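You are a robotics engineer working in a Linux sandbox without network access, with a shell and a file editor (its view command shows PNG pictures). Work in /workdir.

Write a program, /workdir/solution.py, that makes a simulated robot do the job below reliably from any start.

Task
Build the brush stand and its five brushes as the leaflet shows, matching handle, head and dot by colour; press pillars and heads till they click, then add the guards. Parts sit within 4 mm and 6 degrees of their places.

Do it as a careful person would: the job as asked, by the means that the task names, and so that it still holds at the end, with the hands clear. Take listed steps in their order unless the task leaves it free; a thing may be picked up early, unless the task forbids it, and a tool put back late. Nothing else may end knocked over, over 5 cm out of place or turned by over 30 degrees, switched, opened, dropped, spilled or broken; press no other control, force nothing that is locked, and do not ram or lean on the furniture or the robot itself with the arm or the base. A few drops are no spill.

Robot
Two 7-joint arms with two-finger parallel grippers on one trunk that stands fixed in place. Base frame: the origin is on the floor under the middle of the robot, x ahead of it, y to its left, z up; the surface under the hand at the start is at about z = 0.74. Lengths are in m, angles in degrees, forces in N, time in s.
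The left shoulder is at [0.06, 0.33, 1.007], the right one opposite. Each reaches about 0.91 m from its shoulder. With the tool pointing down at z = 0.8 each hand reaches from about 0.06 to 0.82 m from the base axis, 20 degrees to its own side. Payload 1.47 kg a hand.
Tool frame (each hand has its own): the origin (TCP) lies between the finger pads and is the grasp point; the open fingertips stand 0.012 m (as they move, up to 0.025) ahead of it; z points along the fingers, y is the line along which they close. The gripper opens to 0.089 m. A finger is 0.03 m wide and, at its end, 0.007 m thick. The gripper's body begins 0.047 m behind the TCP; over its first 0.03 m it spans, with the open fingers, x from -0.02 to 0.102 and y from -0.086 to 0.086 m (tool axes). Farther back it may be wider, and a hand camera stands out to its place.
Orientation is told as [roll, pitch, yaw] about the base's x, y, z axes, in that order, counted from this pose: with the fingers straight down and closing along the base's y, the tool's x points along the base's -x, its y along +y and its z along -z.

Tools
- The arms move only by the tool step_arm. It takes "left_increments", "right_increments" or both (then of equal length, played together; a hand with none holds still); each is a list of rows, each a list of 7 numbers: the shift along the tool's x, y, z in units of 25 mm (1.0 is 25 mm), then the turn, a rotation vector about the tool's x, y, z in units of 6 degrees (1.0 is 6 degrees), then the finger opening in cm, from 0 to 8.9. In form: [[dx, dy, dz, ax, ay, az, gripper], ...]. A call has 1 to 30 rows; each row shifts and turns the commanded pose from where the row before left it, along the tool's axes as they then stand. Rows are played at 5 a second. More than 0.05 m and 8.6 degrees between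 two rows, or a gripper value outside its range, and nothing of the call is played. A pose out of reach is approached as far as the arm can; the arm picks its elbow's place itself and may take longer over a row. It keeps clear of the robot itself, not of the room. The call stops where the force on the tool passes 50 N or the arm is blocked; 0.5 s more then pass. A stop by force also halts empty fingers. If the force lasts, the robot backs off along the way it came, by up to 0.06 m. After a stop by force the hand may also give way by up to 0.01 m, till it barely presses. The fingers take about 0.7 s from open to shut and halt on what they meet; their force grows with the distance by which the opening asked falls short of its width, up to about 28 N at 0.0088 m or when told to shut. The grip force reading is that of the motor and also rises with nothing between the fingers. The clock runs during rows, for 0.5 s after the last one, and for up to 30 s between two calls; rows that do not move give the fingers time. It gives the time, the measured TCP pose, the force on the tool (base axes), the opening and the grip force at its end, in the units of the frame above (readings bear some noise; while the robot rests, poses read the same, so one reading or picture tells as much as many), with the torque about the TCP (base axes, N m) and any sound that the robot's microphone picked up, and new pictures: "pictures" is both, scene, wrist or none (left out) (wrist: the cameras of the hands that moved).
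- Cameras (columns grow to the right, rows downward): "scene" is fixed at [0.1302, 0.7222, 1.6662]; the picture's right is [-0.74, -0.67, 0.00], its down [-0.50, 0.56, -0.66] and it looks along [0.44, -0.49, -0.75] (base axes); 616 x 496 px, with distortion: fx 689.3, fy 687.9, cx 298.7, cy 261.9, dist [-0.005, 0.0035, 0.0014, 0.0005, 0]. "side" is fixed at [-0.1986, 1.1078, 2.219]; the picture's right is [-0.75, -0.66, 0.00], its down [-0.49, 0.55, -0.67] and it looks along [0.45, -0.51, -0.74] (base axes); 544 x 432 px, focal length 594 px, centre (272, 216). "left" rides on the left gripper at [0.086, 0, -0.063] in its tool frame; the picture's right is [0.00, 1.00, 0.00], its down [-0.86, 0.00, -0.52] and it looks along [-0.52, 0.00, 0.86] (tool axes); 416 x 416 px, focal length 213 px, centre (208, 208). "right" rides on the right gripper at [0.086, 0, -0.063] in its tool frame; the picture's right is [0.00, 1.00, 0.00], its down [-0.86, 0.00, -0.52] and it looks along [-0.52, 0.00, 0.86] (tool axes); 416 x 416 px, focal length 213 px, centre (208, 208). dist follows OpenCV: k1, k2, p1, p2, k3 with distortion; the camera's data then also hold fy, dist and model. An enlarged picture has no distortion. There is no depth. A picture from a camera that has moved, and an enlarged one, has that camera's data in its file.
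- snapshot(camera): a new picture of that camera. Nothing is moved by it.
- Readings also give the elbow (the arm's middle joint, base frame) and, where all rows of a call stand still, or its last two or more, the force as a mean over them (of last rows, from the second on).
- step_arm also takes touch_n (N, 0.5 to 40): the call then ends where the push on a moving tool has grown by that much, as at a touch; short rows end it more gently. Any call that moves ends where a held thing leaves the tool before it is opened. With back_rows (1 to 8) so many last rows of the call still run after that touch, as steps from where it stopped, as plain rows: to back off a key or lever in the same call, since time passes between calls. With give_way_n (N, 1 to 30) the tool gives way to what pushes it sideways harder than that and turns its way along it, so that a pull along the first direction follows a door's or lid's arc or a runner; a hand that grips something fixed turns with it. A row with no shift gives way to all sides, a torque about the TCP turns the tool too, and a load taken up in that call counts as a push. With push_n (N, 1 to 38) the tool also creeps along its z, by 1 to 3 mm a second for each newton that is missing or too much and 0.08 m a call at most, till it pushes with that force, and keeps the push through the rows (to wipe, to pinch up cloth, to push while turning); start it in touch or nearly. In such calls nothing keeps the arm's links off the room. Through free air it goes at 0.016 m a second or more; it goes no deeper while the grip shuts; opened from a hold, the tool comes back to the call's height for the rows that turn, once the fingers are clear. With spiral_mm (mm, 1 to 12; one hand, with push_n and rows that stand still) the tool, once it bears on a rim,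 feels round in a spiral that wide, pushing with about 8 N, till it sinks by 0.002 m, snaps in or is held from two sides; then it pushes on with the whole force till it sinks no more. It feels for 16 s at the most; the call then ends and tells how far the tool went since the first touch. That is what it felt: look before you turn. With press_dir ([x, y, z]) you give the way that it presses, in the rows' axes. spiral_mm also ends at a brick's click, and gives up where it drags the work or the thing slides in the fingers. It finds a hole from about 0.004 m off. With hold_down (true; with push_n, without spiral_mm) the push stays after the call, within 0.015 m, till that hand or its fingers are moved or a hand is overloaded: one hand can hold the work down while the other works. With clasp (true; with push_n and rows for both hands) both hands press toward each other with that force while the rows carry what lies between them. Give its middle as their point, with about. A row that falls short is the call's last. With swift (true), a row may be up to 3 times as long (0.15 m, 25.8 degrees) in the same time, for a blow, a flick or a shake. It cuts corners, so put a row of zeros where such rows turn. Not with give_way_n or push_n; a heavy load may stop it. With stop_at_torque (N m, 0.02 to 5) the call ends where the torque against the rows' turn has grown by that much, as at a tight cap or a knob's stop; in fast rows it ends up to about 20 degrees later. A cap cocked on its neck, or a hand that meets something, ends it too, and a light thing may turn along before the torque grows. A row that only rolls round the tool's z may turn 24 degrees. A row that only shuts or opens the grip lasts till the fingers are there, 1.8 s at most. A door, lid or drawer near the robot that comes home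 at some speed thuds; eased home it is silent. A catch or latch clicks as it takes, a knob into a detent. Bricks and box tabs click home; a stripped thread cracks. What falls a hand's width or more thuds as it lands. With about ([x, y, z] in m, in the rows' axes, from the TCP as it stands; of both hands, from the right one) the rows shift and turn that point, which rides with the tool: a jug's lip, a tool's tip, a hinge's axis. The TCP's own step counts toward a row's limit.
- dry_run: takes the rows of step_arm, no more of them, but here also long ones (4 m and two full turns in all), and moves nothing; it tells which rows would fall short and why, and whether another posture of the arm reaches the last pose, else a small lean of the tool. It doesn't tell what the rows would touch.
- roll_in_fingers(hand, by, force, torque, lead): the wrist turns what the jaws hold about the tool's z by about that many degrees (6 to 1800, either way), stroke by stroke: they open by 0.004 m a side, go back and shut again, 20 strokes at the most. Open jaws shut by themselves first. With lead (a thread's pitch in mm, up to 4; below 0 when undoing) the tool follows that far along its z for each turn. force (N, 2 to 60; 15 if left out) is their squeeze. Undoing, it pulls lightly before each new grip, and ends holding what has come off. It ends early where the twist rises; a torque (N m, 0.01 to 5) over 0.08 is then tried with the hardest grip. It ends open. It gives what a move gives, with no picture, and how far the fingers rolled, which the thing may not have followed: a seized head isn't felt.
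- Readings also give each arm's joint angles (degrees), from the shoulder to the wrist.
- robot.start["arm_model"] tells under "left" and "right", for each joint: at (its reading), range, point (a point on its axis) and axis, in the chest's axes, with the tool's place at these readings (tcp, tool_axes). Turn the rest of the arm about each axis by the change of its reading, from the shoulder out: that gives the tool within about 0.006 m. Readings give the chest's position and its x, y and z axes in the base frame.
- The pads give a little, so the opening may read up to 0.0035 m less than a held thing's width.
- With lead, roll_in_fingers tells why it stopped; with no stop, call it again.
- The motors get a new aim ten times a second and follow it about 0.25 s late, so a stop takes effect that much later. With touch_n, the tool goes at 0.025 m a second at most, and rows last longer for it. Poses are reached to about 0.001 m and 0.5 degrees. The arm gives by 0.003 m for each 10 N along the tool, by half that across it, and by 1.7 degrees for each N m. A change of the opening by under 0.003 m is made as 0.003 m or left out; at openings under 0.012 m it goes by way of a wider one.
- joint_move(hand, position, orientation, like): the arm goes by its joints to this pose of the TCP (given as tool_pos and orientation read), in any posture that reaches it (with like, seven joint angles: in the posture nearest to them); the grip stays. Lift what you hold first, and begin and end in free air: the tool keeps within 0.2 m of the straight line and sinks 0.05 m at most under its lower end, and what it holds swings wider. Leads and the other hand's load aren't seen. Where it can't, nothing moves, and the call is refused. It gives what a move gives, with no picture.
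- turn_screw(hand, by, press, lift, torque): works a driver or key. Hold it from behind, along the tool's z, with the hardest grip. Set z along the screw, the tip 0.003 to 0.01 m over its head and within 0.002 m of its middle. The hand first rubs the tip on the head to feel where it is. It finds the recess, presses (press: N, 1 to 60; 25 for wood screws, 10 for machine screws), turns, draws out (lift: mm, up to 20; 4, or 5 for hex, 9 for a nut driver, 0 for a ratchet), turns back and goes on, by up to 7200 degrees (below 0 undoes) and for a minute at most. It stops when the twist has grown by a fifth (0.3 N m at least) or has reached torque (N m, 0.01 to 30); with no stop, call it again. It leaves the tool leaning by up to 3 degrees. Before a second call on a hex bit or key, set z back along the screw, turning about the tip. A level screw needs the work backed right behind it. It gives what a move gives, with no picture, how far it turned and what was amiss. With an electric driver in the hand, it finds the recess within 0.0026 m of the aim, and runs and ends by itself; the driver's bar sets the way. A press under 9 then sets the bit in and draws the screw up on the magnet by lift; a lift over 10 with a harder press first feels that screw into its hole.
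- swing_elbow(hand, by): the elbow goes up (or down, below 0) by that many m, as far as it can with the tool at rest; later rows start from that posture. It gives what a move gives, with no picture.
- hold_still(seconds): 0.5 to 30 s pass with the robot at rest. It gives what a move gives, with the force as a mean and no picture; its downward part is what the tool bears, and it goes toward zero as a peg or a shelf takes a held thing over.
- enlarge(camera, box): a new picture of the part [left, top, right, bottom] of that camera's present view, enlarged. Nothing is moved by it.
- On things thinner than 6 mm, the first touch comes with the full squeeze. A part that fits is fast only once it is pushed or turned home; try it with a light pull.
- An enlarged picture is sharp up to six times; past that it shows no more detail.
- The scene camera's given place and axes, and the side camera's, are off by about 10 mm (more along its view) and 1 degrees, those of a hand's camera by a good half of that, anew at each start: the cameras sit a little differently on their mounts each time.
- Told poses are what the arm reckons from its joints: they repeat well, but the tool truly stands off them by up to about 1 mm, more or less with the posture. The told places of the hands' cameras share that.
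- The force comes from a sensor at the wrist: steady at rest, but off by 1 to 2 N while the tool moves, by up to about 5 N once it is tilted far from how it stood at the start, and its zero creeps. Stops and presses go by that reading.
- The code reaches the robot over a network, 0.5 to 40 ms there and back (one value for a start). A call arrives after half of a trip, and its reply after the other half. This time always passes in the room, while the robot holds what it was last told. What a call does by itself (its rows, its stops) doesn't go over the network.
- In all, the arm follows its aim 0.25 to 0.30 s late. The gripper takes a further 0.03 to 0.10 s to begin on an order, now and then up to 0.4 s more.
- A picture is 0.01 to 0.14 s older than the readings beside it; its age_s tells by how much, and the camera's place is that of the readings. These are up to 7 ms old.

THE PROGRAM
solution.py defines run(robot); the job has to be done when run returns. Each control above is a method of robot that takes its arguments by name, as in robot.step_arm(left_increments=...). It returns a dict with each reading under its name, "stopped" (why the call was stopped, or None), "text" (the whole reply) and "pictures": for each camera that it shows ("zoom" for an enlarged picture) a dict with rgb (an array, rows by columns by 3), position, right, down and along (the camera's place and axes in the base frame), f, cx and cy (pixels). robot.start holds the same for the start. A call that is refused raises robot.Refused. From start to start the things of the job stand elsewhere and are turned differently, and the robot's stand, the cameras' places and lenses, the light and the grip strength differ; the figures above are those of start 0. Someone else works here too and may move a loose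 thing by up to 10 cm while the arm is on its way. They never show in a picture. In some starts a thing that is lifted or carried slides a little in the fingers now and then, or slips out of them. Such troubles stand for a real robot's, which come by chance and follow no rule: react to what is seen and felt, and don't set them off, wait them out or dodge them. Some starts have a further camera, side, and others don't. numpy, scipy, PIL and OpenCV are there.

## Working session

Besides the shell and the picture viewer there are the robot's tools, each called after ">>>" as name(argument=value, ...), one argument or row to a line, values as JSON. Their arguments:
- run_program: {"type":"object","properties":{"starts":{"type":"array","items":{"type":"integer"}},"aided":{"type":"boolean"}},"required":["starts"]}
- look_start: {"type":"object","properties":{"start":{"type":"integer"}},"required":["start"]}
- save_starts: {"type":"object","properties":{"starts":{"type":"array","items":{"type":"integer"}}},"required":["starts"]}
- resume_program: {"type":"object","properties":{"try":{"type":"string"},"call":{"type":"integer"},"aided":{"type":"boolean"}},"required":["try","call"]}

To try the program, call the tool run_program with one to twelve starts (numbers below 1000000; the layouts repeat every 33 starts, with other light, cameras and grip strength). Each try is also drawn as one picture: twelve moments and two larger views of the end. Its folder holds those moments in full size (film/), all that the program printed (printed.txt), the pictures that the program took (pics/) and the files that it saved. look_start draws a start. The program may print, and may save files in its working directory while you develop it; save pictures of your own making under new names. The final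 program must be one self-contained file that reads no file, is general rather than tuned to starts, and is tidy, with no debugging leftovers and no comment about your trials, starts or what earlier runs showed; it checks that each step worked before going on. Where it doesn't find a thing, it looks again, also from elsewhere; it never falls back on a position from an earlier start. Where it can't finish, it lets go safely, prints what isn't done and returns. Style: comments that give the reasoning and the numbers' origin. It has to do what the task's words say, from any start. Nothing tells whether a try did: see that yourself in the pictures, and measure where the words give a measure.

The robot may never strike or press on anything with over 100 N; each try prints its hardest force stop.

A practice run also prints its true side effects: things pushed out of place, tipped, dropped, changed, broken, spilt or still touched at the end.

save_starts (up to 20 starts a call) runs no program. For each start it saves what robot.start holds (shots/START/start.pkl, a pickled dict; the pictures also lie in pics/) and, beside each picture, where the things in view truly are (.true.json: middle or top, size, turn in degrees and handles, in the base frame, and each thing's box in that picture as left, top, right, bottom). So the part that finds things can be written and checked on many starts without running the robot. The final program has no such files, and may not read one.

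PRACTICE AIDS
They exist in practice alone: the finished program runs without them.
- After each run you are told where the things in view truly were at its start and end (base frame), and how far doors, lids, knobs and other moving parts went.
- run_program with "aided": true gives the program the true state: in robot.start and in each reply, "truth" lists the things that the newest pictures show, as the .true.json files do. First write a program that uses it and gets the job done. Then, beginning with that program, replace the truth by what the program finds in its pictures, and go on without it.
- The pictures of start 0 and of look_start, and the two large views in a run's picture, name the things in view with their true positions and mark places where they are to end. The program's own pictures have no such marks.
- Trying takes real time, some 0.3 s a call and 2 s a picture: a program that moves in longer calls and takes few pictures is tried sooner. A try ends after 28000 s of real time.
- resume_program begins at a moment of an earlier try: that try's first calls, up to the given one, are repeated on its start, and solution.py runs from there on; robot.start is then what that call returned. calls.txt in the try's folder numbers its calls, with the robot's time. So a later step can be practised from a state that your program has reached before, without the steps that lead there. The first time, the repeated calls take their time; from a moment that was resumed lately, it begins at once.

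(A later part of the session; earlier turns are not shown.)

>>> run_program(
  starts=[2034,2035,2036,340,1148,3001,3105,3209,3313,3417,3521,3625],
  aided=true,
)

```text
start 2034: the program ran to its end; ended at 884 s after 623 calls; force stops 0; side effects: none; picture: runs/023_start2034/film.png
truly, at the start (base frame, m): brush stand base middle [0.611, 0.025, 0.752], turned 134.0 degrees; holder plate middle [0.66, 0.321, 0.756], turned -97.0 degrees; pink brush handle middle [0.513, 0.338, 0.788], turned -97.0 degrees; clear brush guard middle [0.608, -0.172, 0.764], turned -86.0 degrees; teal brush handle middle [0.501, 0.235, 0.788], turned -97.0 degrees; clear brush guard middle [0.612, -0.224, 0.764], turned -86.0 degrees; yellow brush handle middle [0.525, 0.441, 0.788], turned -97.0 degrees; clear brush guard middle [0.615, -0.276, 0.764], turned -86.0 degrees; purple brush handle middle [0.507, 0.286, 0.788], turned -97.0 degrees; clear brush guard middle [0.619, -0.328, 0.764], turned -86.0 degrees; orange brush handle middle [0.519, 0.39, 0.788], turned -97.0 degrees; clear brush guard middle [0.623, -0.38, 0.764], turned -86.0 degrees; stand pillar middle [0.59, 0.37, 0.766], turned -97.0 degrees; stand pillar middle [0.58, 0.29, 0.766], turned -97.0 degrees; pink blending brush head middle [0.529, -0.334, 0.767], turned -86.0 degrees; teal flat top brush head middle [0.518, -0.179, 0.762], turned -86.0 degrees
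truly, at the end (base frame, m): brush stand base middle [0.551, 0.056, 0.752], turned 134.0 degrees; holder plate middle [0.55, 0.056, 0.795], turned -46.0 degrees; pink brush handle middle [0.601, 0.002, 0.792], turned -129.0 degrees; clear brush guard middle [0.575, 0.029, 0.858], turned -161.0 degrees; teal brush handle middle [0.576, 0.029, 0.792], turned -115.0 degrees; clear brush guard middle [0.55, 0.057, 0.857], turned -108.0 degrees; yellow brush handle middle [0.551, 0.056, 0.792], turned -139.0 degrees; clear brush guard middle [0.6, 0.002, 0.857], turned -100.0 degrees; purple brush handle middle [0.524, 0.082, 0.792], turned -122.0 degrees; clear brush guard middle [0.525, 0.082, 0.857], turned -51.0 degrees; orange brush handle middle [0.499, 0.109, 0.792], turned -131.0 degrees; clear brush guard middle [0.499, 0.108, 0.857], turned 15.0 degrees; stand pillar middle [0.481, 0.128, 0.779], turned -127.0 degrees; stand pillar middle [0.62, -0.016, 0.779], turned -126.0 degrees; pink blending brush head middle [0.601, 0.002, 0.851], turned -84.0 degrees; teal flat top brush head middle [0.576, 0.029, 0.846], turned -115.0 degrees
21guards the guard is not where it was seen
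The brush stand is built.

start 2035: the program crashed; ended at 233 s after 144 calls; force stops 0; side effects: br plate is still touched; picture: runs/023_start2035/film.png
truly, at the start (base frame, m): brush stand base middle [0.682, 0.12, 0.752], turned 149.0 degrees; holder plate middle [0.756, 0.405, 0.756], turned -98.0 degrees; pink brush handle middle [0.61, 0.425, 0.788], turned -98.0 degrees; clear brush guard middle [0.669, -0.051, 0.764], turned -92.0 degrees; teal brush handle middle [0.595, 0.322, 0.788], turned -98.0 degrees; clear brush guard middle [0.667, -0.103, 0.764], turned -92.0 degrees; yellow brush handle middle [0.624, 0.528, 0.788], turned -98.0 degrees; clear brush guard middle [0.665, -0.155, 0.764], turned -92.0 degrees; purple brush handle middle [0.603, 0.374, 0.788], turned -98.0 degrees; clear brush guard middle [0.663, -0.206, 0.764], turned -92.0 degrees; orange brush handle middle [0.617, 0.477, 0.788], turned -98.0 degrees; clear brush guard middle [0.662, -0.258, 0.764], turned -92.0 degrees; stand pillar middle [0.687, 0.455, 0.766], turned -98.0 degrees; stand pillar middle [0.675, 0.376, 0.766], turned -98.0 degrees; pink blending brush head middle [0.574, -0.203, 0.767], turned -92.0 degrees; teal flat top brush head middle [0.579, -0.047, 0.762], turned -92.0 degrees
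truly, at the end (base frame, m): brush stand base middle [0.603, 0.11, 0.752], turned 129.0 degrees; holder plate middle [0.605, 0.11, 0.835], turned -51.0 degrees; pink brush handle middle [0.61, 0.425, 0.788], turned -98.0 degrees; clear brush guard middle [0.669, -0.051, 0.764], turned -92.0 degrees; teal brush handle middle [0.595, 0.322, 0.788], turned -98.0 degrees; clear brush guard middle [0.667, -0.103, 0.764], turned -92.0 degrees; yellow brush handle middle [0.624, 0.528, 0.788], turned -98.0 degrees; purple brush handle middle [0.603, 0.374, 0.788], turned -98.0 degrees; clear brush guard middle [0.663, -0.206, 0.764], turned -92.0 degrees; orange brush handle middle [0.617, 0.477, 0.788], turned -98.0 degrees; stand pillar middle [0.54, 0.187, 0.779], turned -125.0 degrees; stand pillar middle [0.667, 0.032, 0.779], turned -128.0 degrees; pink blending brush head middle [0.574, -0.203, 0.767], turned -92.0 degrees; teal flat top brush head middle [0.579, -0.047, 0.762], turned -92.0 degrees; yellow tapered brush head middle [0.572, -0.255, 0.767], turned -92.0 degrees; purple smudge brush head middle [0.577, -0.099, 0.761], turned -92.0 degrees
Traceback (most recent call last):
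  File "/workdir/wrap.py", line 87, in run
    t=time.time();P.run(Proxy(robot));log('END real %.0f'%(time.time()-t))
                  ~~~~~^^^^^^^^^^^^^^
  File "/workdir/prog.py", line 1135, in run
    job.attempt(step)
    ~~~~~~~~~~~^^^^^^
  File "/workdir/prog.py", line 1123, in attempt
    return step()
  File "/workdir/wrap.py", line 81, in g
    try: return step()
                ~~~~^^
  File "/workdir/prog.py", line 971, in fit_plate
    if arm.bring_down(at_level(base.pos, PLATE_TOP) - arm.rot @ middle, PEG_HEIGHT) < HOME:
       ~~~~~~~~~~~~~~^^^^^^^^^^^^^^^^^^^^^^^^^^^^^^^^^^^^^^^^^^^^^^^^^^^^^^^^^^^^^^
  File "/workdir/faults.py", line 20, in f
    job=sys._getframe(2).f_locals['self'];d=P.unit(job.stand.yaw+90);d=d*np.sign(d@(arm.shoulder-goal))
        ~~~~~~~~~~~~~~~~~~~~~~~~~^^^^^^^^
KeyError: "local variable ''self'' is not defined"

start 2036: the program ran to its end; ended at 938 s after 595 calls; force stops 0; side effects: none; picture: runs/023_start2036/film.png
truly, at the start (base frame, m): brush stand base middle [0.662, 0.012, 0.752], turned 161.0 degrees; holder plate middle [0.823, 0.25, 0.756], turned -90.0 degrees; pink brush handle middle [0.675, 0.251, 0.788], turned -90.0 degrees; clear brush guard middle [0.707, -0.214, 0.764], turned -85.0 degrees; teal brush handle middle [0.674, 0.147, 0.788], turned -90.0 degrees; clear brush guard middle [0.712, -0.266, 0.764], turned -85.0 degrees; yellow brush handle middle [0.675, 0.355, 0.788], turned -90.0 degrees; clear brush guard middle [0.716, -0.317, 0.764], turned -85.0 degrees; purple brush handle middle [0.674, 0.199, 0.788], turned -90.0 degrees; clear brush guard middle [0.721, -0.369, 0.764], turned -85.0 degrees; orange brush handle middle [0.675, 0.303, 0.788], turned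 -90.0 degrees; clear brush guard middle [0.726, -0.421, 0.764], turned -85.0 degrees; stand pillar middle [0.747, 0.291, 0.766], turned -90.0 degrees; stand pillar middle [0.746, 0.211, 0.766], turned -90.0 degrees; pink blending brush head middle [0.631, -0.377, 0.767], turned -85.0 degrees; teal flat top brush head middle [0.617, -0.222, 0.762], turned -85.0 degrees
truly, at the end (base frame, m): brush stand base middle [0.612, -0.027, 0.752], turned 71.0 degrees; holder plate middle [0.612, -0.027, 0.795], turned -109.0 degrees; pink brush handle middle [0.588, -0.097, 0.792], turned -120.0 degrees; clear brush guard middle [0.636, 0.042, 0.857], turned -62.0 degrees; teal brush handle middle [0.6, -0.062, 0.792], turned -110.0 degrees; clear brush guard middle [0.624, 0.007, 0.857], turned -105.0 degrees; yellow brush handle middle [0.612, -0.027, 0.792], turned -125.0 degrees; clear brush guard middle [0.599, -0.062, 0.857], turned -55.0 degrees; purple brush handle middle [0.624, 0.008, 0.792], turned -108.0 degrees; clear brush guard middle [0.589, -0.097, 0.857], turned -47.0 degrees; orange brush handle middle [0.636, 0.043, 0.792], turned -114.0 degrees; clear brush guard middle [0.611, -0.027, 0.857], turned -43.0 degrees; stand pillar middle [0.645, 0.067, 0.779], turned -110.0 degrees; stand pillar middle [0.58, -0.122, 0.779], turned -121.0 degrees; pink blending brush head middle [0.588, -0.097, 0.851], turned -44.0 degrees; teal flat top brush head middle [0.6, -0.062, 0.846], turned -65.0 degrees
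The brush stand is built.

start 340: the program ran to its end; ended at 787 s after 554 calls; force stops 0; side effects: none; picture: runs/023_start340/film.png
truly, at the start (base frame, m): brush stand base middle [0.655, -0.06, 0.752], turned -21.0 degrees; holder plate middle [0.8, 0.318, 0.756], turned -79.0 degrees; pink brush handle middle [0.655, 0.29, 0.788], turned -79.0 degrees; clear brush guard middle [0.717, -0.183, 0.764], turned -89.0 degrees; teal brush handle middle [0.675, 0.188, 0.788], turned -79.0 degrees; clear brush guard middle [0.718, -0.235, 0.764], turned -89.0 degrees; yellow brush handle middle [0.636, 0.392, 0.788], turned -79.0 degrees; clear brush guard middle [0.719, -0.287, 0.764], turned -89.0 degrees; purple brush handle middle [0.665, 0.239, 0.788], turned -79.0 degrees; clear brush guard middle [0.72, -0.339, 0.764], turned -89.0 degrees; orange brush handle middle [0.645, 0.341, 0.788], turned -79.0 degrees; clear brush guard middle [0.721, -0.391, 0.764], turned -89.0 degrees; stand pillar middle [0.718, 0.343, 0.766], turned -79.0 degrees; stand pillar middle [0.733, 0.264, 0.766], turned -79.0 degrees; pink blending brush head middle [0.63, -0.34, 0.767], turned -89.0 degrees; teal flat top brush head middle [0.627, -0.185, 0.762], turned -89.0 degrees
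truly, at the end (base frame, m): brush stand base middle [0.595, -0.011, 0.752], turned -100.0 degrees; holder plate middle [0.595, -0.011, 0.795], turned -100.0 degrees; pink brush handle middle [0.609, 0.062, 0.792], turned -101.0 degrees; clear brush guard middle [0.596, -0.011, 0.857], turned -110.0 degrees; teal brush handle middle [0.602, 0.026, 0.792], turned -96.0 degrees; clear brush guard middle [0.608, 0.061, 0.857], turned -56.0 degrees; yellow brush handle middle [0.596, -0.011, 0.792], turned -116.0 degrees; clear brush guard middle [0.602, 0.025, 0.857], turned -49.0 degrees; purple brush handle middle [0.589, -0.047, 0.792], turned -102.0 degrees; clear brush guard middle [0.589, -0.048, 0.857], turned -45.0 degrees; orange brush handle middle [0.582, -0.084, 0.792], turned -119.0 degrees; clear brush guard middle [0.582, -0.084, 0.857], turned -49.0 degrees; stand pillar middle [0.578, -0.109, 0.779], turned -120.0 degrees; stand pillar middle [0.613, 0.088, 0.779], turned -98.0 degrees; pink blending brush head middle [0.609, 0.061, 0.851], turned -47.0 degrees; teal flat top brush head middle [0.602, 0.026, 0.846], turned -60.0 degrees
20guards the guard is not where it was seen
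The brush stand is built.

start 1148: the program ran to its end; ended at 749 s after 508 calls; force stops 0; side effects: none; picture: runs/023_start1148/film.png
truly, at the start (base frame, m): brush stand base middle [0.622, -0.076, 0.752], turned 119.0 degrees; holder plate middle [0.787, 0.226, 0.756], turned -93.0 degrees; pink brush handle middle [0.639, 0.233, 0.788], turned -93.0 degrees; clear brush guard middle [0.699, -0.244, 0.764], turned -89.0 degrees; teal brush handle middle [0.634, 0.129, 0.788], turned -93.0 degrees; clear brush guard middle [0.7, -0.296, 0.764], turned -89.0 degrees; yellow brush handle middle [0.644, 0.337, 0.788], turned -93.0 degrees; clear brush guard middle [0.7, -0.348, 0.764], turned -89.0 degrees; purple brush handle middle [0.637, 0.181, 0.788], turned -93.0 degrees; clear brush guard middle [0.701, -0.4, 0.764], turned -89.0 degrees; orange brush handle middle [0.642, 0.285, 0.788], turned -93.0 degrees; clear brush guard middle [0.701, -0.452, 0.764], turned -89.0 degrees; stand pillar middle [0.713, 0.269, 0.766], turned -93.0 degrees; stand pillar middle [0.709, 0.189, 0.766], turned -93.0 degrees; pink blending brush head middle [0.611, -0.401, 0.767], turned -89.0 degrees; teal flat top brush head middle [0.609, -0.245, 0.762], turned -89.0 degrees
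truly, at the end (base frame, m): brush stand base middle [0.601, -0.046, 0.752], turned 69.0 degrees; holder plate middle [0.601, -0.046, 0.795], turned -111.0 degrees; pink brush handle middle [0.574, -0.115, 0.792], turned -123.0 degrees; clear brush guard middle [0.601, -0.046, 0.857], turned -114.0 degrees; teal brush handle middle [0.588, -0.081, 0.792], turned -113.0 degrees; clear brush guard middle [0.628, 0.022, 0.857], turned -61.0 degrees; yellow brush handle middle [0.601, -0.046, 0.792], turned -128.0 degrees; clear brush guard middle [0.614, -0.012, 0.857], turned -58.0 degrees; purple brush handle middle [0.614, -0.012, 0.792], turned -110.0 degrees; clear brush guard middle [0.587, -0.081, 0.858], turned -53.0 degrees; orange brush handle middle [0.628, 0.023, 0.792], turned -117.0 degrees; clear brush guard middle [0.573, -0.115, 0.858], turned -45.0 degrees; stand pillar middle [0.637, 0.047, 0.779], turned -105.0 degrees; stand pillar middle [0.564, -0.139, 0.779], turned -122.0 degrees; pink blending brush head middle [0.574, -0.115, 0.851], turned -48.0 degrees; teal flat top brush head middle [0.588, -0.081, 0.846], turned -70.0 degrees
The brush stand is built.

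start 3001: the program ran to its end; ended at 747 s after 534 calls; force stops 0; side effects: none; picture: runs/023_start3001/film.png
truly, at the start (base frame, m): brush stand base middle [0.709, 0.104, 0.752], turned 143.0 degrees; holder plate middle [0.816, 0.412, 0.756], turned -86.0 degrees; pink brush handle middle [0.668, 0.401, 0.788], turned -86.0 degrees; clear brush guard middle [0.761, -0.066, 0.764], turned -90.0 degrees; teal brush handle middle [0.676, 0.297, 0.788], turned -86.0 degrees; clear brush guard middle [0.762, -0.118, 0.764], turned -90.0 degrees; yellow brush handle middle [0.661, 0.504, 0.788], turned -86.0 degrees; clear brush guard middle [0.762, -0.17, 0.764], turned -90.0 degrees; purple brush handle middle [0.672, 0.349, 0.788], turned -86.0 degrees; clear brush guard middle [0.763, -0.222, 0.764], turned -90.0 degrees; orange brush handle middle [0.665, 0.452, 0.788], turned -86.0 degrees; clear brush guard middle [0.763, -0.274, 0.764], turned -90.0 degrees; stand pillar middle [0.737, 0.446, 0.766], turned -86.0 degrees; stand pillar middle [0.743, 0.366, 0.766], turned -86.0 degrees; pink blending brush head middle [0.673, -0.223, 0.767], turned -90.0 degrees; teal flat top brush head middle [0.671, -0.067, 0.762], turned -90.0 degrees
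truly, at the end (base frame, m): brush stand base middle [0.678, 0.093, 0.752], turned 123.0 degrees; holder plate middle [0.679, 0.093, 0.795], turned -57.0 degrees; pink brush handle middle [0.719, 0.031, 0.792], turned -117.0 degrees; clear brush guard middle [0.719, 0.031, 0.858], turned -131.0 degrees; teal brush handle middle [0.699, 0.062, 0.792], turned -102.0 degrees; clear brush guard middle [0.658, 0.124, 0.857], turned -19.0 degrees; yellow brush handle middle [0.678, 0.093, 0.792], turned -123.0 degrees; clear brush guard middle [0.639, 0.154, 0.858], turned -18.0 degrees; purple brush handle middle [0.658, 0.124, 0.792], turned -106.0 degrees; clear brush guard middle [0.678, 0.093, 0.857], turned -14.0 degrees; orange brush handle middle [0.638, 0.154, 0.792], turned -116.0 degrees; clear brush guard middle [0.698, 0.063, 0.857], turned -113.0 degrees; stand pillar middle [0.624, 0.177, 0.779], turned -115.0 degrees; stand pillar middle [0.733, 0.009, 0.779], turned -114.0 degrees; pink blending brush head middle [0.719, 0.031, 0.851], turned -126.0 degrees; teal flat top brush head middle [0.699, 0.062, 0.846], turned -128.0 degrees
The brush stand is built.

start 3105: the program ran to its end; ended at 765 s after 528 calls; force stops 0; side effects: none; picture: runs/023_start3105/film.png
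truly, at the start (base frame, m): brush stand base middle [0.649, 0.159, 0.752], turned -20.0 degrees; holder plate middle [0.762, 0.44, 0.756], turned -93.0 degrees; pink brush handle middle [0.614, 0.447, 0.788], turned -93.0 degrees; clear brush guard middle [0.746, -0.055, 0.764], turned -103.0 degrees; teal brush handle middle [0.609, 0.344, 0.788], turned -93.0 degrees; clear brush guard middle [0.735, -0.105, 0.764], turned -103.0 degrees; yellow brush handle middle [0.619, 0.551, 0.788], turned -93.0 degrees; clear brush guard middle [0.723, -0.156, 0.764], turned -103.0 degrees; purple brush handle middle [0.612, 0.396, 0.788], turned -93.0 degrees; clear brush guard middle [0.711, -0.207, 0.764], turned -103.0 degrees; orange brush handle middle [0.617, 0.499, 0.788], turned -93.0 degrees; clear brush guard middle [0.7, -0.257, 0.764], turned -103.0 degrees; stand pillar middle [0.688, 0.484, 0.766], turned -93.0 degrees; stand pillar middle [0.684, 0.404, 0.766], turned -93.0 degrees; pink blending brush head middle [0.624, -0.186, 0.767], turned -103.0 degrees; teal flat top brush head middle [0.659, -0.034, 0.762], turned -103.0 degrees
truly, at the end (base frame, m): brush stand base middle [0.63, 0.12, 0.752], turned -50.0 degrees; holder plate middle [0.63, 0.119, 0.795], turned -50.0 degrees; pink brush handle middle [0.582, 0.176, 0.792], turned -121.0 degrees; clear brush guard middle [0.653, 0.092, 0.858], turned -139.0 degrees; teal brush handle middle [0.605, 0.148, 0.792], turned -115.0 degrees; clear brush guard middle [0.678, 0.063, 0.857], turned -133.0 degrees; yellow brush handle middle [0.629, 0.119, 0.792], turned -134.0 degrees; clear brush guard middle [0.582, 0.177, 0.858], turned -19.0 degrees; purple brush handle middle [0.653, 0.092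, 0.792], turned -123.0 degrees; clear brush guard middle [0.629, 0.12, 0.858], turned -125.0 degrees; orange brush handle middle [0.678, 0.063, 0.792], turned -134.0 degrees; clear brush guard middle [0.605, 0.148, 0.858], turned -93.0 degrees; stand pillar middle [0.694, 0.043, 0.779], turned -128.0 degrees; stand pillar middle [0.565, 0.196, 0.779], turned -115.0 degrees; pink blending brush head middle [0.582, 0.176, 0.851], turned -23.0 degrees; teal flat top brush head middle [0.605, 0.148, 0.846], turned -40.0 degrees
The brush stand is built.

start 3209: the program ran to its end; ended at 740 s after 531 calls; force stops 0; side effects: none; picture: runs/023_start3209/film.png
truly, at the start (base frame, m): brush stand base middle [0.655, 0.015, 0.752], turned -163.0 degrees; holder plate middle [0.75, 0.288, 0.756], turned -84.0 degrees; pink brush handle middle [0.602, 0.272, 0.788], turned -84.0 degrees; clear brush guard middle [0.683, -0.229, 0.764], turned -96.0 degrees; teal brush handle middle [0.614, 0.169, 0.788], turned -84.0 degrees; clear brush guard middle [0.678, -0.28, 0.764], turned -96.0 degrees; yellow brush handle middle [0.591, 0.376, 0.788], turned -84.0 degrees; clear brush guard middle [0.672, -0.332, 0.764], turned -96.0 degrees; purple brush handle middle [0.608, 0.221, 0.788], turned -84.0 degrees; clear brush guard middle [0.667, -0.384, 0.764], turned -96.0 degrees; orange brush handle middle [0.597, 0.324, 0.788], turned -84.0 degrees; clear brush guard middle [0.662, -0.436, 0.764], turned -96.0 degrees; stand pillar middle [0.67, 0.32, 0.766], turned -84.0 degrees; stand pillar middle [0.678, 0.24, 0.766], turned -84.0 degrees; pink blending brush head middle [0.578, -0.375, 0.767], turned -96.0 degrees; teal flat top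 brush head middle [0.593, -0.22, 0.762], turned -96.0 degrees
truly, at the end (base frame, m): brush stand base middle [0.574, -0.024, 0.752], turned -113.0 degrees; holder plate middle [0.574, -0.024, 0.795], turned -113.0 degrees; pink brush handle middle [0.604, 0.044, 0.792], turned -108.0 degrees; clear brush guard middle [0.574, -0.024, 0.857], turned -124.0 degrees; teal brush handle middle [0.589, 0.01, 0.792], turned -99.0 degrees; clear brush guard middle [0.588, 0.009, 0.857], turned -72.0 degrees; yellow brush handle middle [0.574, -0.024, 0.792], turned -122.0 degrees; clear brush guard middle [0.603, 0.043, 0.857], turned -62.0 degrees; purple brush handle middle [0.559, -0.058, 0.792], turned -110.0 degrees; clear brush guard middle [0.56, -0.058, 0.858], turned -62.0 degrees; orange brush handle middle [0.545, -0.092, 0.792], turned -124.0 degrees; clear brush guard middle [0.545, -0.092, 0.858], turned -55.0 degrees; stand pillar middle [0.535, -0.116, 0.779], turned -125.0 degrees; stand pillar middle [0.614, 0.068, 0.779], turned -102.0 degrees; pink blending brush head middle [0.603, 0.043, 0.851], turned -57.0 degrees; teal flat top brush head middle [0.588, 0.01, 0.846], turned -74.0 degrees
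The brush stand is built.

start 3313: the program ran to its end; ended at 733 s after 516 calls; force stops 0; side effects: none; picture: runs/023_start3313/film.png
truly, at the start (base frame, m): brush stand base middle [0.668, 0.044, 0.752], turned 138.0 degrees; holder plate middle [0.732, 0.313, 0.756], turned -102.0 degrees; pink brush handle middle [0.587, 0.343, 0.788], turned -102.0 degrees; clear brush guard middle [0.689, -0.137, 0.764], turned -89.0 degrees; teal brush handle middle [0.566, 0.241, 0.788], turned -102.0 degrees; clear brush guard middle [0.689, -0.189, 0.764], turned -89.0 degrees; yellow brush handle middle [0.608, 0.445, 0.788], turned -102.0 degrees; clear brush guard middle [0.689, -0.241, 0.764], turned -89.0 degrees; purple brush handle middle [0.576, 0.292, 0.788], turned -102.0 degrees; clear brush guard middle [0.69, -0.293, 0.764], turned -89.0 degrees; orange brush handle middle [0.598, 0.394, 0.788], turned -102.0 degrees; clear brush guard middle [0.69, -0.345, 0.764], turned -89.0 degrees; stand pillar middle [0.666, 0.367, 0.766], turned -102.0 degrees; stand pillar middle [0.649, 0.289, 0.766], turned -102.0 degrees; pink blending brush head middle [0.6, -0.294, 0.767], turned -89.0 degrees; teal flat top brush head middle [0.599, -0.138, 0.762], turned -89.0 degrees
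truly, at the end (base frame, m): brush stand base middle [0.568, 0.062, 0.752], turned 118.0 degrees; holder plate middle [0.568, 0.062, 0.795], turned -62.0 degrees; pink brush handle middle [0.603, -0.003, 0.792], turned -135.0 degrees; clear brush guard middle [0.568, 0.062, 0.857], turned -74.0 degrees; teal brush handle middle [0.585, 0.03, 0.792], turned -122.0 degrees; clear brush guard middle [0.533, 0.127, 0.858], turned -24.0 degrees; yellow brush handle middle [0.567, 0.063, 0.792], turned -144.0 degrees; clear brush guard middle [0.551, 0.094, 0.857], turned -21.0 degrees; purple brush handle middle [0.551, 0.095, 0.792], turned -125.0 degrees; clear brush guard middle [0.585, 0.029, 0.858], turned -14.0 degrees; orange brush handle middle [0.533, 0.127, 0.792], turned -132.0 degrees; clear brush guard middle [0.603, -0.004, 0.857], turned -7.0 degrees; stand pillar middle [0.521, 0.151, 0.779], turned -123.0 degrees; stand pillar middle [0.615, -0.026, 0.779], turned -131.0 degrees; pink blending brush head middle [0.603, -0.003, 0.851], turned -13.0 degrees; teal flat top brush head middle [0.585, 0.03, 0.846], turned -29.0 degrees
The brush stand is built.

start 3417: the program ran to its end; ended at 751 s after 537 calls; force stops 0; side effects: none; picture: runs/023_start3417/film.png
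truly, at the start (base frame, m): brush stand base middle [0.672, 0.034, 0.752], turned -51.0 degrees; holder plate middle [0.769, 0.322, 0.756], turned -89.0 degrees; pink brush handle middle [0.621, 0.32, 0.788], turned -89.0 degrees; clear brush guard middle [0.725, -0.132, 0.764], turned -88.0 degrees; teal brush handle middle [0.622, 0.216, 0.788], turned -89.0 degrees; clear brush guard middle [0.727, -0.184, 0.764], turned -88.0 degrees; yellow brush handle middle [0.619, 0.424, 0.788], turned -89.0 degrees; clear brush guard middle [0.729, -0.236, 0.764], turned -88.0 degrees; purple brush handle middle [0.621, 0.268, 0.788], turned -89.0 degrees; clear brush guard middle [0.731, -0.288, 0.764], turned -88.0 degrees; orange brush handle middle [0.62, 0.372, 0.788], turned -89.0 degrees; clear brush guard middle [0.734, -0.34, 0.764], turned -88.0 degrees; stand pillar middle [0.692, 0.361, 0.766], turned -89.0 degrees; stand pillar middle [0.693, 0.281, 0.766], turned -89.0 degrees; pink blending brush head middle [0.642, -0.292, 0.767], turned -88.0 degrees; teal flat top brush head middle [0.635, -0.136, 0.762], turned -88.0 degrees
truly, at the end (base frame, m): brush stand base middle [0.592, 0.036, 0.752], turned -80.0 degrees; holder plate middle [0.593, 0.036, 0.795], turned -80.0 degrees; pink brush handle middle [0.58, 0.109, 0.792], turned -110.0 degrees; clear brush guard middle [0.592, 0.035, 0.857], turned -89.0 degrees; teal brush handle middle [0.587, 0.072, 0.792], turned -104.0 degrees; clear brush guard middle [0.58, 0.109, 0.857], turned -40.0 degrees; yellow brush handle middle [0.593, 0.036, 0.792], turned -127.0 degrees; clear brush guard middle [0.586, 0.072, 0.857], turned -33.0 degrees; purple brush handle middle [0.598, 0.0, 0.792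], turned -116.0 degrees; clear brush guard middle [0.598, -0.001, 0.857], turned -111.0 degrees; orange brush handle middle [0.605, -0.038, 0.792], turned -127.0 degrees; clear brush guard middle [0.604, -0.038, 0.857], turned -23.0 degrees; stand pillar middle [0.609, -0.063, 0.779], turned -127.0 degrees; stand pillar middle [0.576, 0.134, 0.779], turned -104.0 degrees; pink blending brush head middle [0.58, 0.109, 0.851], turned -31.0 degrees; teal flat top brush head middle [0.586, 0.072, 0.846], turned -44.0 degrees
21guards the guard is not where it was seen
The brush stand is built.

start 3521: the program ran to its end; ended at 764 s after 539 calls; force stops 1, the hardest at 50 N; side effects: none; picture: runs/023_start3521/film.png
truly, at the start (base frame, m): brush stand base middle [0.662, 0.012, 0.752], turned 161.0 degrees; holder plate middle [0.823, 0.25, 0.756], turned -90.0 degrees; pink brush handle middle [0.675, 0.251, 0.788], turned -90.0 degrees; clear brush guard middle [0.707, -0.214, 0.764], turned -85.0 degrees; teal brush handle middle [0.674, 0.147, 0.788], turned -90.0 degrees; clear brush guard middle [0.712, -0.265, 0.764], turned -85.0 degrees; yellow brush handle middle [0.675, 0.355, 0.788], turned -90.0 degrees; clear brush guard middle [0.716, -0.317, 0.764], turned -85.0 degrees; purple brush handle middle [0.674, 0.199, 0.788], turned -90.0 degrees; clear brush guard middle [0.721, -0.369, 0.764], turned -85.0 degrees; orange brush handle middle [0.675, 0.303, 0.788], turned -90.0 degrees; clear brush guard middle [0.726, -0.421, 0.764], turned -85.0 degrees; stand pillar middle [0.747, 0.291, 0.766], turned -90.0 degrees; stand pillar middle [0.746, 0.211, 0.766], turned -90.0 degrees; pink blending brush head middle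 [0.632, -0.377, 0.767], turned -85.0 degrees; teal flat top brush head middle [0.617, -0.222, 0.762], turned -85.0 degrees
truly, at the end (base frame, m): brush stand base middle [0.612, -0.027, 0.752], turned 70.0 degrees; holder plate middle [0.612, -0.027, 0.795], turned -110.0 degrees; pink brush handle middle [0.587, -0.097, 0.792], turned -120.0 degrees; clear brush guard middle [0.611, -0.027, 0.857], turned -111.0 degrees; teal brush handle middle [0.599, -0.062, 0.792], turned -115.0 degrees; clear brush guard middle [0.624, 0.007, 0.857], turned -59.0 degrees; yellow brush handle middle [0.611, -0.027, 0.792], turned -125.0 degrees; clear brush guard middle [0.636, 0.042, 0.857], turned -53.0 degrees; purple brush handle middle [0.624, 0.007, 0.792], turned -109.0 degrees; clear brush guard middle [0.599, -0.062, 0.857], turned -50.0 degrees; orange brush handle middle [0.637, 0.042, 0.792], turned -114.0 degrees; clear brush guard middle [0.587, -0.097, 0.858], turned -42.0 degrees; stand pillar middle [0.645, 0.067, 0.779], turned -110.0 degrees; stand pillar middle [0.578, -0.121, 0.779], turned -121.0 degrees; pink blending brush head middle [0.587, -0.097, 0.851], turned -44.0 degrees; teal flat top brush head middle [0.599, -0.062, 0.846], turned -69.0 degrees
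The brush stand is built.

start 3625: the program ran to its end; ended at 761 s after 537 calls; force stops 0; side effects: none; picture: runs/023_start3625/film.png
truly, at the start (base frame, m): brush stand base middle [0.649, -0.062, 0.752], turned -57.0 degrees; holder plate middle [0.801, 0.265, 0.756], turned -84.0 degrees; pink brush handle middle [0.654, 0.251, 0.788], turned -84.0 degrees; clear brush guard middle [0.726, -0.242, 0.764], turned -92.0 degrees; teal brush handle middle [0.664, 0.148, 0.788], turned -84.0 degrees; clear brush guard middle [0.724, -0.294, 0.764], turned -92.0 degrees; yellow brush handle middle [0.643, 0.355, 0.788], turned -84.0 degrees; clear brush guard middle [0.722, -0.346, 0.764], turned -92.0 degrees; purple brush handle middle [0.659, 0.199, 0.788], turned -84.0 degrees; clear brush guard middle [0.72, -0.398, 0.764], turned -92.0 degrees; orange brush handle middle [0.648, 0.303, 0.788], turned -84.0 degrees; clear brush guard middle [0.718, -0.45, 0.764], turned -92.0 degrees; stand pillar middle [0.721, 0.298, 0.766], turned -84.0 degrees; stand pillar middle [0.729, 0.218, 0.766], turned -84.0 degrees; pink blending brush head middle [0.63, -0.394, 0.767], turned -92.0 degrees; teal flat top brush head middle [0.636, -0.238, 0.762], turned -92.0 degrees
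truly, at the end (base frame, m): brush stand base middle [0.62, -0.032, 0.752], turned -107.0 degrees; holder plate middle [0.62, -0.031, 0.795], turned -107.0 degrees; pink brush handle middle [0.641, 0.039, 0.792], turned -103.0 degrees; clear brush guard middle [0.619, -0.031, 0.857], turned -116.0 degrees; teal brush handle middle [0.631, 0.004, 0.792], turned -99.0 degrees; clear brush guard middle [0.63, 0.004, 0.858], turned -60.0 degrees; yellow brush handle middle [0.62, -0.031, 0.792], turned -119.0 degrees; clear brush guard middle [0.641, 0.039, 0.857], turned -54.0 degrees; purple brush handle middle [0.609, -0.067, 0.792], turned -110.0 degrees; clear brush guard middle [0.609, -0.067, 0.857], turned -50.0 degrees; orange brush handle middle [0.598, -0.102, 0.792], turned -121.0 degrees; clear brush guard middle [0.597, -0.103, 0.857], turned -49.0 degrees; stand pillar middle [0.59, -0.127, 0.779], turned -122.0 degrees; stand pillar middle [0.649, 0.064, 0.779], turned -99.0 degrees; pink blending brush head middle [0.641, 0.039, 0.851], turned -48.0 degrees; teal flat top brush head middle [0.631, 0.004, 0.846], turned -68.0 degrees
The brush stand is built.
```

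```bash
cd /workdir && grep -n -B9 -A6 "passed 50\|50 N" runs/023_start3521/log.txt | cut -c1-220 | head -50; echo; grep -A12 "INJECT" runs/023_start2034/log.txt | grep "INJECT\|FIT" | cut -c1-130 | head -60; python st.py 023 | cut -c1-130 | tail -36
```

```text
423-   328 press r 453.3 [0.5991, -0.062, 0.8704] [0.2, 0.1, -148.5] F [0.0, 0.4, 9.5] w 0.0159  
424-   329 press r 454.1 [0.5994, -0.062, 0.8702] [0.3, 0.2, -148.5] F [0.0, 0.2, 11.7] w 0.0159  
425-   330 press r 454.9 [0.5999, -0.0628, 0.8698] [0.1, 0.4, -148.5] F [0.2, 0.2, 15.5] w 0.0159  
426-   331 press r 455.7 [0.5993, -0.0617, 0.8697] [-0.3, 0.3, -148.5] F [0.2, 0.3, 18.9] w 0.0159  
427-   332 press r 456.5 [0.5997, -0.0627, 0.8684] [-0.2, 0.2, -148.5] F [0.0, 0.1, 21.3] w 0.0159  
428-   333 press r 457.2 [0.5988, -0.0626, 0.8681] [0.5, 0.1, -148.4] F [0.1, 0.1, 23.8] w 0.0159  
429-   334 press r 458.0 [0.6002, -0.0621, 0.8668] [0.2, 0.5, -148.4] F [0.3, 0.1, 25.4] w 0.0159  
430-   335 press r 458.8 [0.599, -0.0619, 0.8654] [0.0, -0.2, -148.4] F [0.2, 0.3, 27.7] w 0.0156  
431-   336 press r 459.6 [0.5993, -0.062, 0.8652] [0.1, 0.0, -148.4] F [0.2, 0.2, 30.7] w 0.0156  
432:   337 press r 460.5 [0.599, -0.0621, 0.8619] [-0.1, -0.2, -148.3] F [-0.4, 0.0, 2.4] w 0.0156 stopped in row 1 (right hand): the force on the tool passed its limit at 50 N (the readings are from after the ['heard: s
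433-INSERT 16heads True gap -3.1
434-   338 grip r 461.5 [0.5993, -0.062, 0.8615] [0.0, -0.2, -148.3] F [0.2, 0.1, 1.4] w 0.0231  
435-   339 rise r 462.5 [0.599, -0.0621, 0.9156] [-0.1, -0.2, -148.4] F [0.1, 0.2, -0.3] w 0.0231  
436-  LOOK 066_16heads_sits call 341
437-FIT sits HEAD 0.60 [ 0.5987 -0.0615  0.828 ] 0.0 d [0.8 0.6 0. ] vs truth -0.3 0.5 0.0 tilt 0 
438-STEP 17heads t 463.5

INJECT recheck [0.61979872 0.03334743 0.756     ]
FIT sits PILLAR 0.03 [ 0.6902 -0.0464  0.756 ] 0.0 d [ 1.1 -7.7  0. ] vs truth 70.2 -29.4 0.0 tilt 0 
FIT find_board BASE 0.76 [0.5516 0.0549 0.756 ] 133.9 d [-68.2  21.6   0. ] vs truth 0.6 -0.1 -0.0 yaw -0.1 tilt 0 
FIT sits PILLAR 0.58 [ 0.6214 -0.0171  0.756 ] 0.0 d [0.5 0.  0. ] vs truth 1.4 -0.1 0.0 tilt 0 
FIT sight_parts PLATE 0.79 [0.661  0.3219 0.759 ] 83.4 d [87.5 -9.7  0. ] vs truth 1.0 0.9 0.0 yaw 0.4 tilt 0 
FIT sight_parts HANDLE 0.44 [0.5201 0.3904 0.744 ] 0.0 d [-53.4  58.8   0. ] vs truth 1.1 0.4 0.0 tilt 0 [(0.18, 179), (0.17, 158)
FIT sight_parts PILLAR 0.28 [0.5811 0.2909 0.744 ] 0.0 d [  7.6 -40.7   0. ] vs truth -8.9 -79.1 0.0 tilt 0 [(0.25, 112), (0.24, 7
INJECT recheck [0.60496381 0.03733302 0.756     ]
FIT sits PILLAR 0.14 [0.5274 0.1182 0.756 ] 0.0 d [-8.2  8.8  0. ] vs truth 46.4 -9.8 0.0 tilt 0 
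FIT find_board BASE 0.74 [0.5512 0.0551 0.756 ] 134.1 d [-53.8  17.8   0. ] vs truth 0.2 -0.9 -0.0 yaw 0.1 tilt 0 
FIT sits PILLAR 0.59 [0.4822 0.1276 0.756 ] 0.0 d [0.5 0.6 0. ] vs truth 1.2 -0.4 0.0 tilt 0 
FIT find_board PLATE 0.79 [0.6608 0.3215 0.759 ] -96.7 d [ 87.4 -10.1   0. ] vs truth 0.8 0.5 0.0 yaw 0.3 tilt 0 
INJECT recheck [0.4959206  0.08444052 0.756     ]
FIT sits PLATE 0.09 [0.4902 0.0812 0.798 ] 130.3 d [-5.8 -3.3  0. ] vs truth -60.8 25.2 0.0 yaw -3.7 tilt 0 
FIT find_board STAND 0.49 [0.5513 0.0554 0.756 ] 133.9 d [ 55.3 -29.1   0. ] vs truth 0.3 -0.6 -0.0 tilt 0 
FIT sits PLATE 0.62 [0.5515 0.0556 0.798 ] 134.0 d [0.2 0.2 0. ] vs truth 0.5 -0.4 0.0 yaw 0.0 tilt 0 
INJECT recheck [0.48172335 0.10086513 0.756     ]
FIT sits HANDLE 0.17 [0.4376 0.1602 0.748 ] 0.0 d [7.2 6.  0. ] vs truth -61.4 51.2 0.0 tilt 0 
FIT find_board STAND 0.51 [0.5512 0.0552 0.756 ] 134.0 d [ 69.5 -45.6   0. ] vs truth 0.2 -0.8 -0.0 tilt 0 
FIT sits HANDLE 0.52 [0.4996 0.109  0.748 ] 0.0 d [-0.1  0.6  0. ] vs truth 0.6 0.0 0.0 tilt 0 
FIT sight_parts HANDLE 0.43 [0.5082 0.2869 0.744 ] 0.0 d [-65.3 -44.7   0. ] vs truth 1.2 0.9 0.0 tilt 0 []
INJECT recheck [0.62189844 0.06854382 0.756     ]
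FIT sits HANDLE 0.02 [0.6138 0.0603 0.748 ] 0.0 d [-8.1 -8.2  0. ] vs truth 63.8 4.3 0.0 tilt 0 
FIT find_board STAND 0.57 [0.551  0.0554 0.756 ] 134.0 d [-70.9 -13.1   0. ] vs truth -0.0 -0.6 -0.0 tilt 0 
FIT sits HANDLE 0.54 [0.5513 0.0554 0.748 ] 0.0 d [0.3 0.  0. ] vs truth 1.3 -0.6 0.0 tilt 0 
FIT sight_parts HANDLE 0.39 [0.5023 0.235  0.744 ] 0.0 d [-71.2 -96.6   0. ] vs truth 1.3 -0.0 0.0 tilt 0 []
INJECT recheck [0.47312467 0.03738974 0.756     ]
FIT sits HANDLE 0.23 [ 0.5261 -0.0187  0.748 ] 0.0 d [ 1.6 -2.8  0. ] vs truth -49.9 -47.7 0.0 tilt 0 
FIT sight_parts HEAD 0.54 [ 0.5339 -0.3852  0.744 ] 0.0 d [ -52.6 -104.2    0. ]  [(0.4, 156), (0.39, 52), (0.38, 103), (0.37, 207
FIT sight_parts HEAD 0.38 [ 0.5227 -0.2295  0.744 ] 0.0 d [-63.8  51.5   0. ]  []
INJECT recheck [ 0.56627059 -0.00497278  0.756     ]
FIT sits HEAD 0.13 [0.5361 0.0239 0.828 ] 0.0 d [-4.6  2.1  0. ]  
FIT find_board STAND 0.39 [0.5511 0.0565 0.756 ] 133.8 d [-15.2  61.5   0. ] vs truth 0.1 0.5 -0.0 tilt 0 
FIT sits HEAD 0.53 [0.5259 0.0829 0.828 ] 0.0 d [ 0.4 -0.3  0. ]  
FIT sight_parts HEAD 0.54 [ 0.5339 -0.3852  0.744 ] 0.0 d [ -52.6 -104.2    0. ]  []
INJECT recheck [0.49112412 0.0741044  0.756     ]
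FIT sits HEAD 0.04 [0.4327 0.1276 0.828 ] 0.0 d [-7.2  0.1  0. ]  
FIT find_board STAND 0.32 [0.5513 0.0571 0.756 ] 133.8 d [ 60.2 -17.    0. ] vs truth 0.3 1.1 -0.0 tilt 0 
FIT sits HEAD 0.42 [0.5004 0.1098 0.828 ] 0.0 d [ 0.2 -0.7  0. ]  
FIT sight_parts HEAD 0.37 [ 0.5188 -0.178   0.744 ] 0.0 d [-67.7 103.    0. ] vs truth 0.8 1.0 0.0 tilt 0 []
INJECT recheck [0.50601825 0.08743147 0.756     ]
FIT sits HEAD 0.14 [0.5662 0.0383 0.828 ] 0.0 d [9.  4.3 0. ] vs truth -9.8 9.3 0.0 tilt 0 
FIT find_board STAND 0.32 [0.5516 0.0569 0.756 ] 133.5 d [ 45.6 -30.5   0. ] vs truth 0.6 0.9 -0.0 tilt 0 
FIT sits HEAD 0.43 [0.6027 0.0031 0.828 ] 0.0 d [ 0.2 -0.1  0. ] vs truth 1.7 1.1 0.0 tilt 0 
FIT sight_parts GUARD 0.41 [ 0.6235 -0.3786  0.744 ] 0.0 d [ 37.  -97.6   0. ] vs truth 0.5 0.4 0.0 tilt 0 [(0.38, 51), (0.37, 207
INJECT recheck [0.54607788 0.11385317 0.756     ]
FIT sits GUARD 0.10 [0.4992 0.1603 0.8375] 0.0 d [ 4.1 -7.2  0. ] vs truth 1.2 52.3 0.5 tilt 0 
FIT find_board STAND 0.52 [0.5513 0.0568 0.756 ] 133.8 d [  5.2 -57.1   0. ] vs truth 0.3 0.8 -0.0 tilt 0 
FIT sits GUARD 0.35 [0.4995 0.1085 0.8375] 0.0 d [-0.6 -1.7  0. ] vs truth 1.5 0.5 0.5 tilt 0 
FIT sight_parts GUARD 0.41 [ 0.6235 -0.3786  0.744 ] 0.0 d [ 37.  -97.6   0. ] vs truth 4.5 -51.6 0.0 tilt 0 [(0.38, 51), (0.37, 2
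INJECT recheck [0.53699822 0.13442499 0.756     ]
FIT sits GUARD 0.06 [0.5429 0.1265 0.8375] 0.0 d [ 5.9 -7.9  0. ] vs truth 17.9 44.5 0.5 tilt 0 
FIT find_board STAND 0.52 [0.5519 0.0568 0.756 ] 133.7 d [ 14.9 -77.7   0. ] vs truth 0.9 0.8 -0.0 tilt 0 
FIT sits GUARD 0.37 [0.5513 0.0569 0.8375] 0.0 d [-0.6  0.1  0. ] vs truth 1.3 0.9 0.5 tilt 0 
FIT sight_parts GUARD 0.40 [ 0.5427 -0.2937  0.744 ] 0.0 d [-43.8 -12.7   0. ] vs truth -72.3 -17.7 0.0 tilt 0 [(0.37, 98), (0.37,
INJECT recheck [0.62076739 0.04717918 0.756     ]
FIT sits GUARD 0.04 [ 0.6726 -0.001   0.8375] 0.0 d [0.7 5.3 0. ] vs truth 72.6 -3.0 0.5 tilt 1 
FIT find_board STAND 0.45 [0.5517 0.0566 0.756 ] 133.7 d [-69.1   9.4   0. ] vs truth 0.7 0.6 -0.0 tilt 0 
FIT sits GUARD 0.33 [0.6012 0.0029 0.8375] 0.0 d [-1.6 -0.2  0. ] vs truth 1.2 0.9 0.5 tilt 1 
find_board    TRAY           48 score [0.66 0.68 0.79] start3001:01camera |d|  err 
fit_plate     BASE           14 score [0.55 0.61 0.65] start2036:07plate |d| [0.42 0.85] err [0.75 1.61 1.84]
insert        HANDLE          3 score [0.51 0.52 0.56] start3417:11handles |d| [2.05 2.28] err [2.77 3.22 3.33]
see_held_part GUARD          55 score [0.22 0.28 0.36] start3313:24guards |d| [0.5 1.5] err [1.4  2.15 2.58] dz [-3.1  -0.8  -0.3 
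see_held_part HEAD           56 score [0.32 0.35 0.42] start3313:15heads |d| [0.58 1.7 ] err [1.22 2.01 2.05] dz [-7.7  -1.05  0.1
see_held_part PILLAR         24 score [0.37 0.41 0.47] start2034:06pillars |d| [0.45 1.14] err [1.08 1.75 2.2 ] dz [-3.6  -0.87  0
see_held_part WHOLE_HANDLE   55 score [0.26 0.31 0.36] start3001:11handles |d| [0.36 1.68] err [1.27 1.88 2.71] dz [-4.5  -0.62  0
see_target    HANDLE         56 score [0.08 0.52 0.55] start2034:15heads |d| [ 0.54 11.19] err [ 0.88  1.51 68.05]
see_target    HEAD           55 score [0.39 0.43 0.49] start1148:20guards |d| [0.63 1.6 ] err [0.82 1.51 2.  ]
see_target    HOLE           55 score [0.58 0.62 0.67] start340:13handles |d| [0.4  0.95] err 
see_target    PEG            24 score [0.53 0.53 0.56] start2035:05pillars |d| [0.47 1.84] err 
set_base      BASE           12 score [0.69 0.71 0.73] start3521:04base |d| [0.36 1.44] err [0.95 1.6  1.73]
sight_parts   GUARD          53 score [0.36 0.37 0.39] start340:20guards |d| [104.47 108.47] err [ 74.44 104.6  156.73]
sight_parts   HANDLE         82 score [0.32 0.36 0.41] start1148:12handles |d| [ 79.86 120.98] err [1.09 1.5  1.77]
sight_parts   HEAD           60 score [0.28 0.32 0.38] start3001:15heads |d| [ 99.57 123.53] err [1.25 1.94 2.  ]
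sight_parts   PILLAR         22 score [0.23 0.25 0.26] start3521:05pillars |d| [41.04 76.4 ] err [73.66 80.42 81.  ]
sight_parts   PLATE          27 score [0.74 0.76 0.79] start2036:06pillars |d| [87.84 88.17] err [1.04 1.53 2.51]
sits          GUARD          58 score [0.04 0.25 0.29] start2034:24guards |d| [0.64 9.86] err [ 1.38  2.48 72.66]
sits          HANDLE         57 score [0.02 0.47 0.54] start2034:11handles |d| [ 0.57 11.53] err [ 1.24  1.71 79.95]
sits          HEAD           58 score [0.04 0.42 0.49] start2034:17heads |d| [0.79 9.97] err [ 0.85  1.62 13.51]
sits          PILLAR         26 score [0.03 0.55 0.6 ] start2034:05pillars |d| [ 0.57 12.03] err [ 1.21  1.61 76.11]
sits          PLATE          12 score [0.09 0.55 0.57] start2034:07plate |d| [0.51 6.67] err [ 0.77  1.5  65.82]
take_part     GUARD          58 score [0.02 0.34 0.38] start3417:21guards |d| [ 1.02 17.26] err [ 1.42  2.55 63.9 ]
take_part     HANDLE         55 score [0.41 0.43 0.48] start3001:10handles |d| [0.45 1.39] err [1.14 1.63 1.8 ]
take_part     HEAD           55 score [0.4  0.44 0.48] start3313:18heads |d| [0.73 1.53] err [1.17 2.06 2.33]
take_part     PILLAR         24 score [0.28 0.32 0.35] start3521:05pillars |d| [0.61 1.03] err [1.04 1.51 1.89]
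down pillars 24 [0.8  1.03 1.6  5.71 6.4 ]
off 202 [0.  0.2 0.5 0.9 1.2]
pillars 24 [-6.3  -3.15 -0.6   0.4   0.5 ]
down plate 13 [-0.9  -0.2   0.1   4.92  7.2 ]
down handles 55 [-0.6 -0.2  0.3  0.8 13.7]
handles 55 [-0.6 -0.2  0.3  0.8 13.7]
down heads 55 [3.5  5.78 7.   8.26 9.2 ]
heads 55 [-3.9  -2.38 -0.5   0.7   1.9 ]
down guards 55 [-3.1  -1.36 -0.8  -0.18  0.5 ]
guards 55 [-3.1  -1.36 -0.8  -0.18  0.5 ]
```

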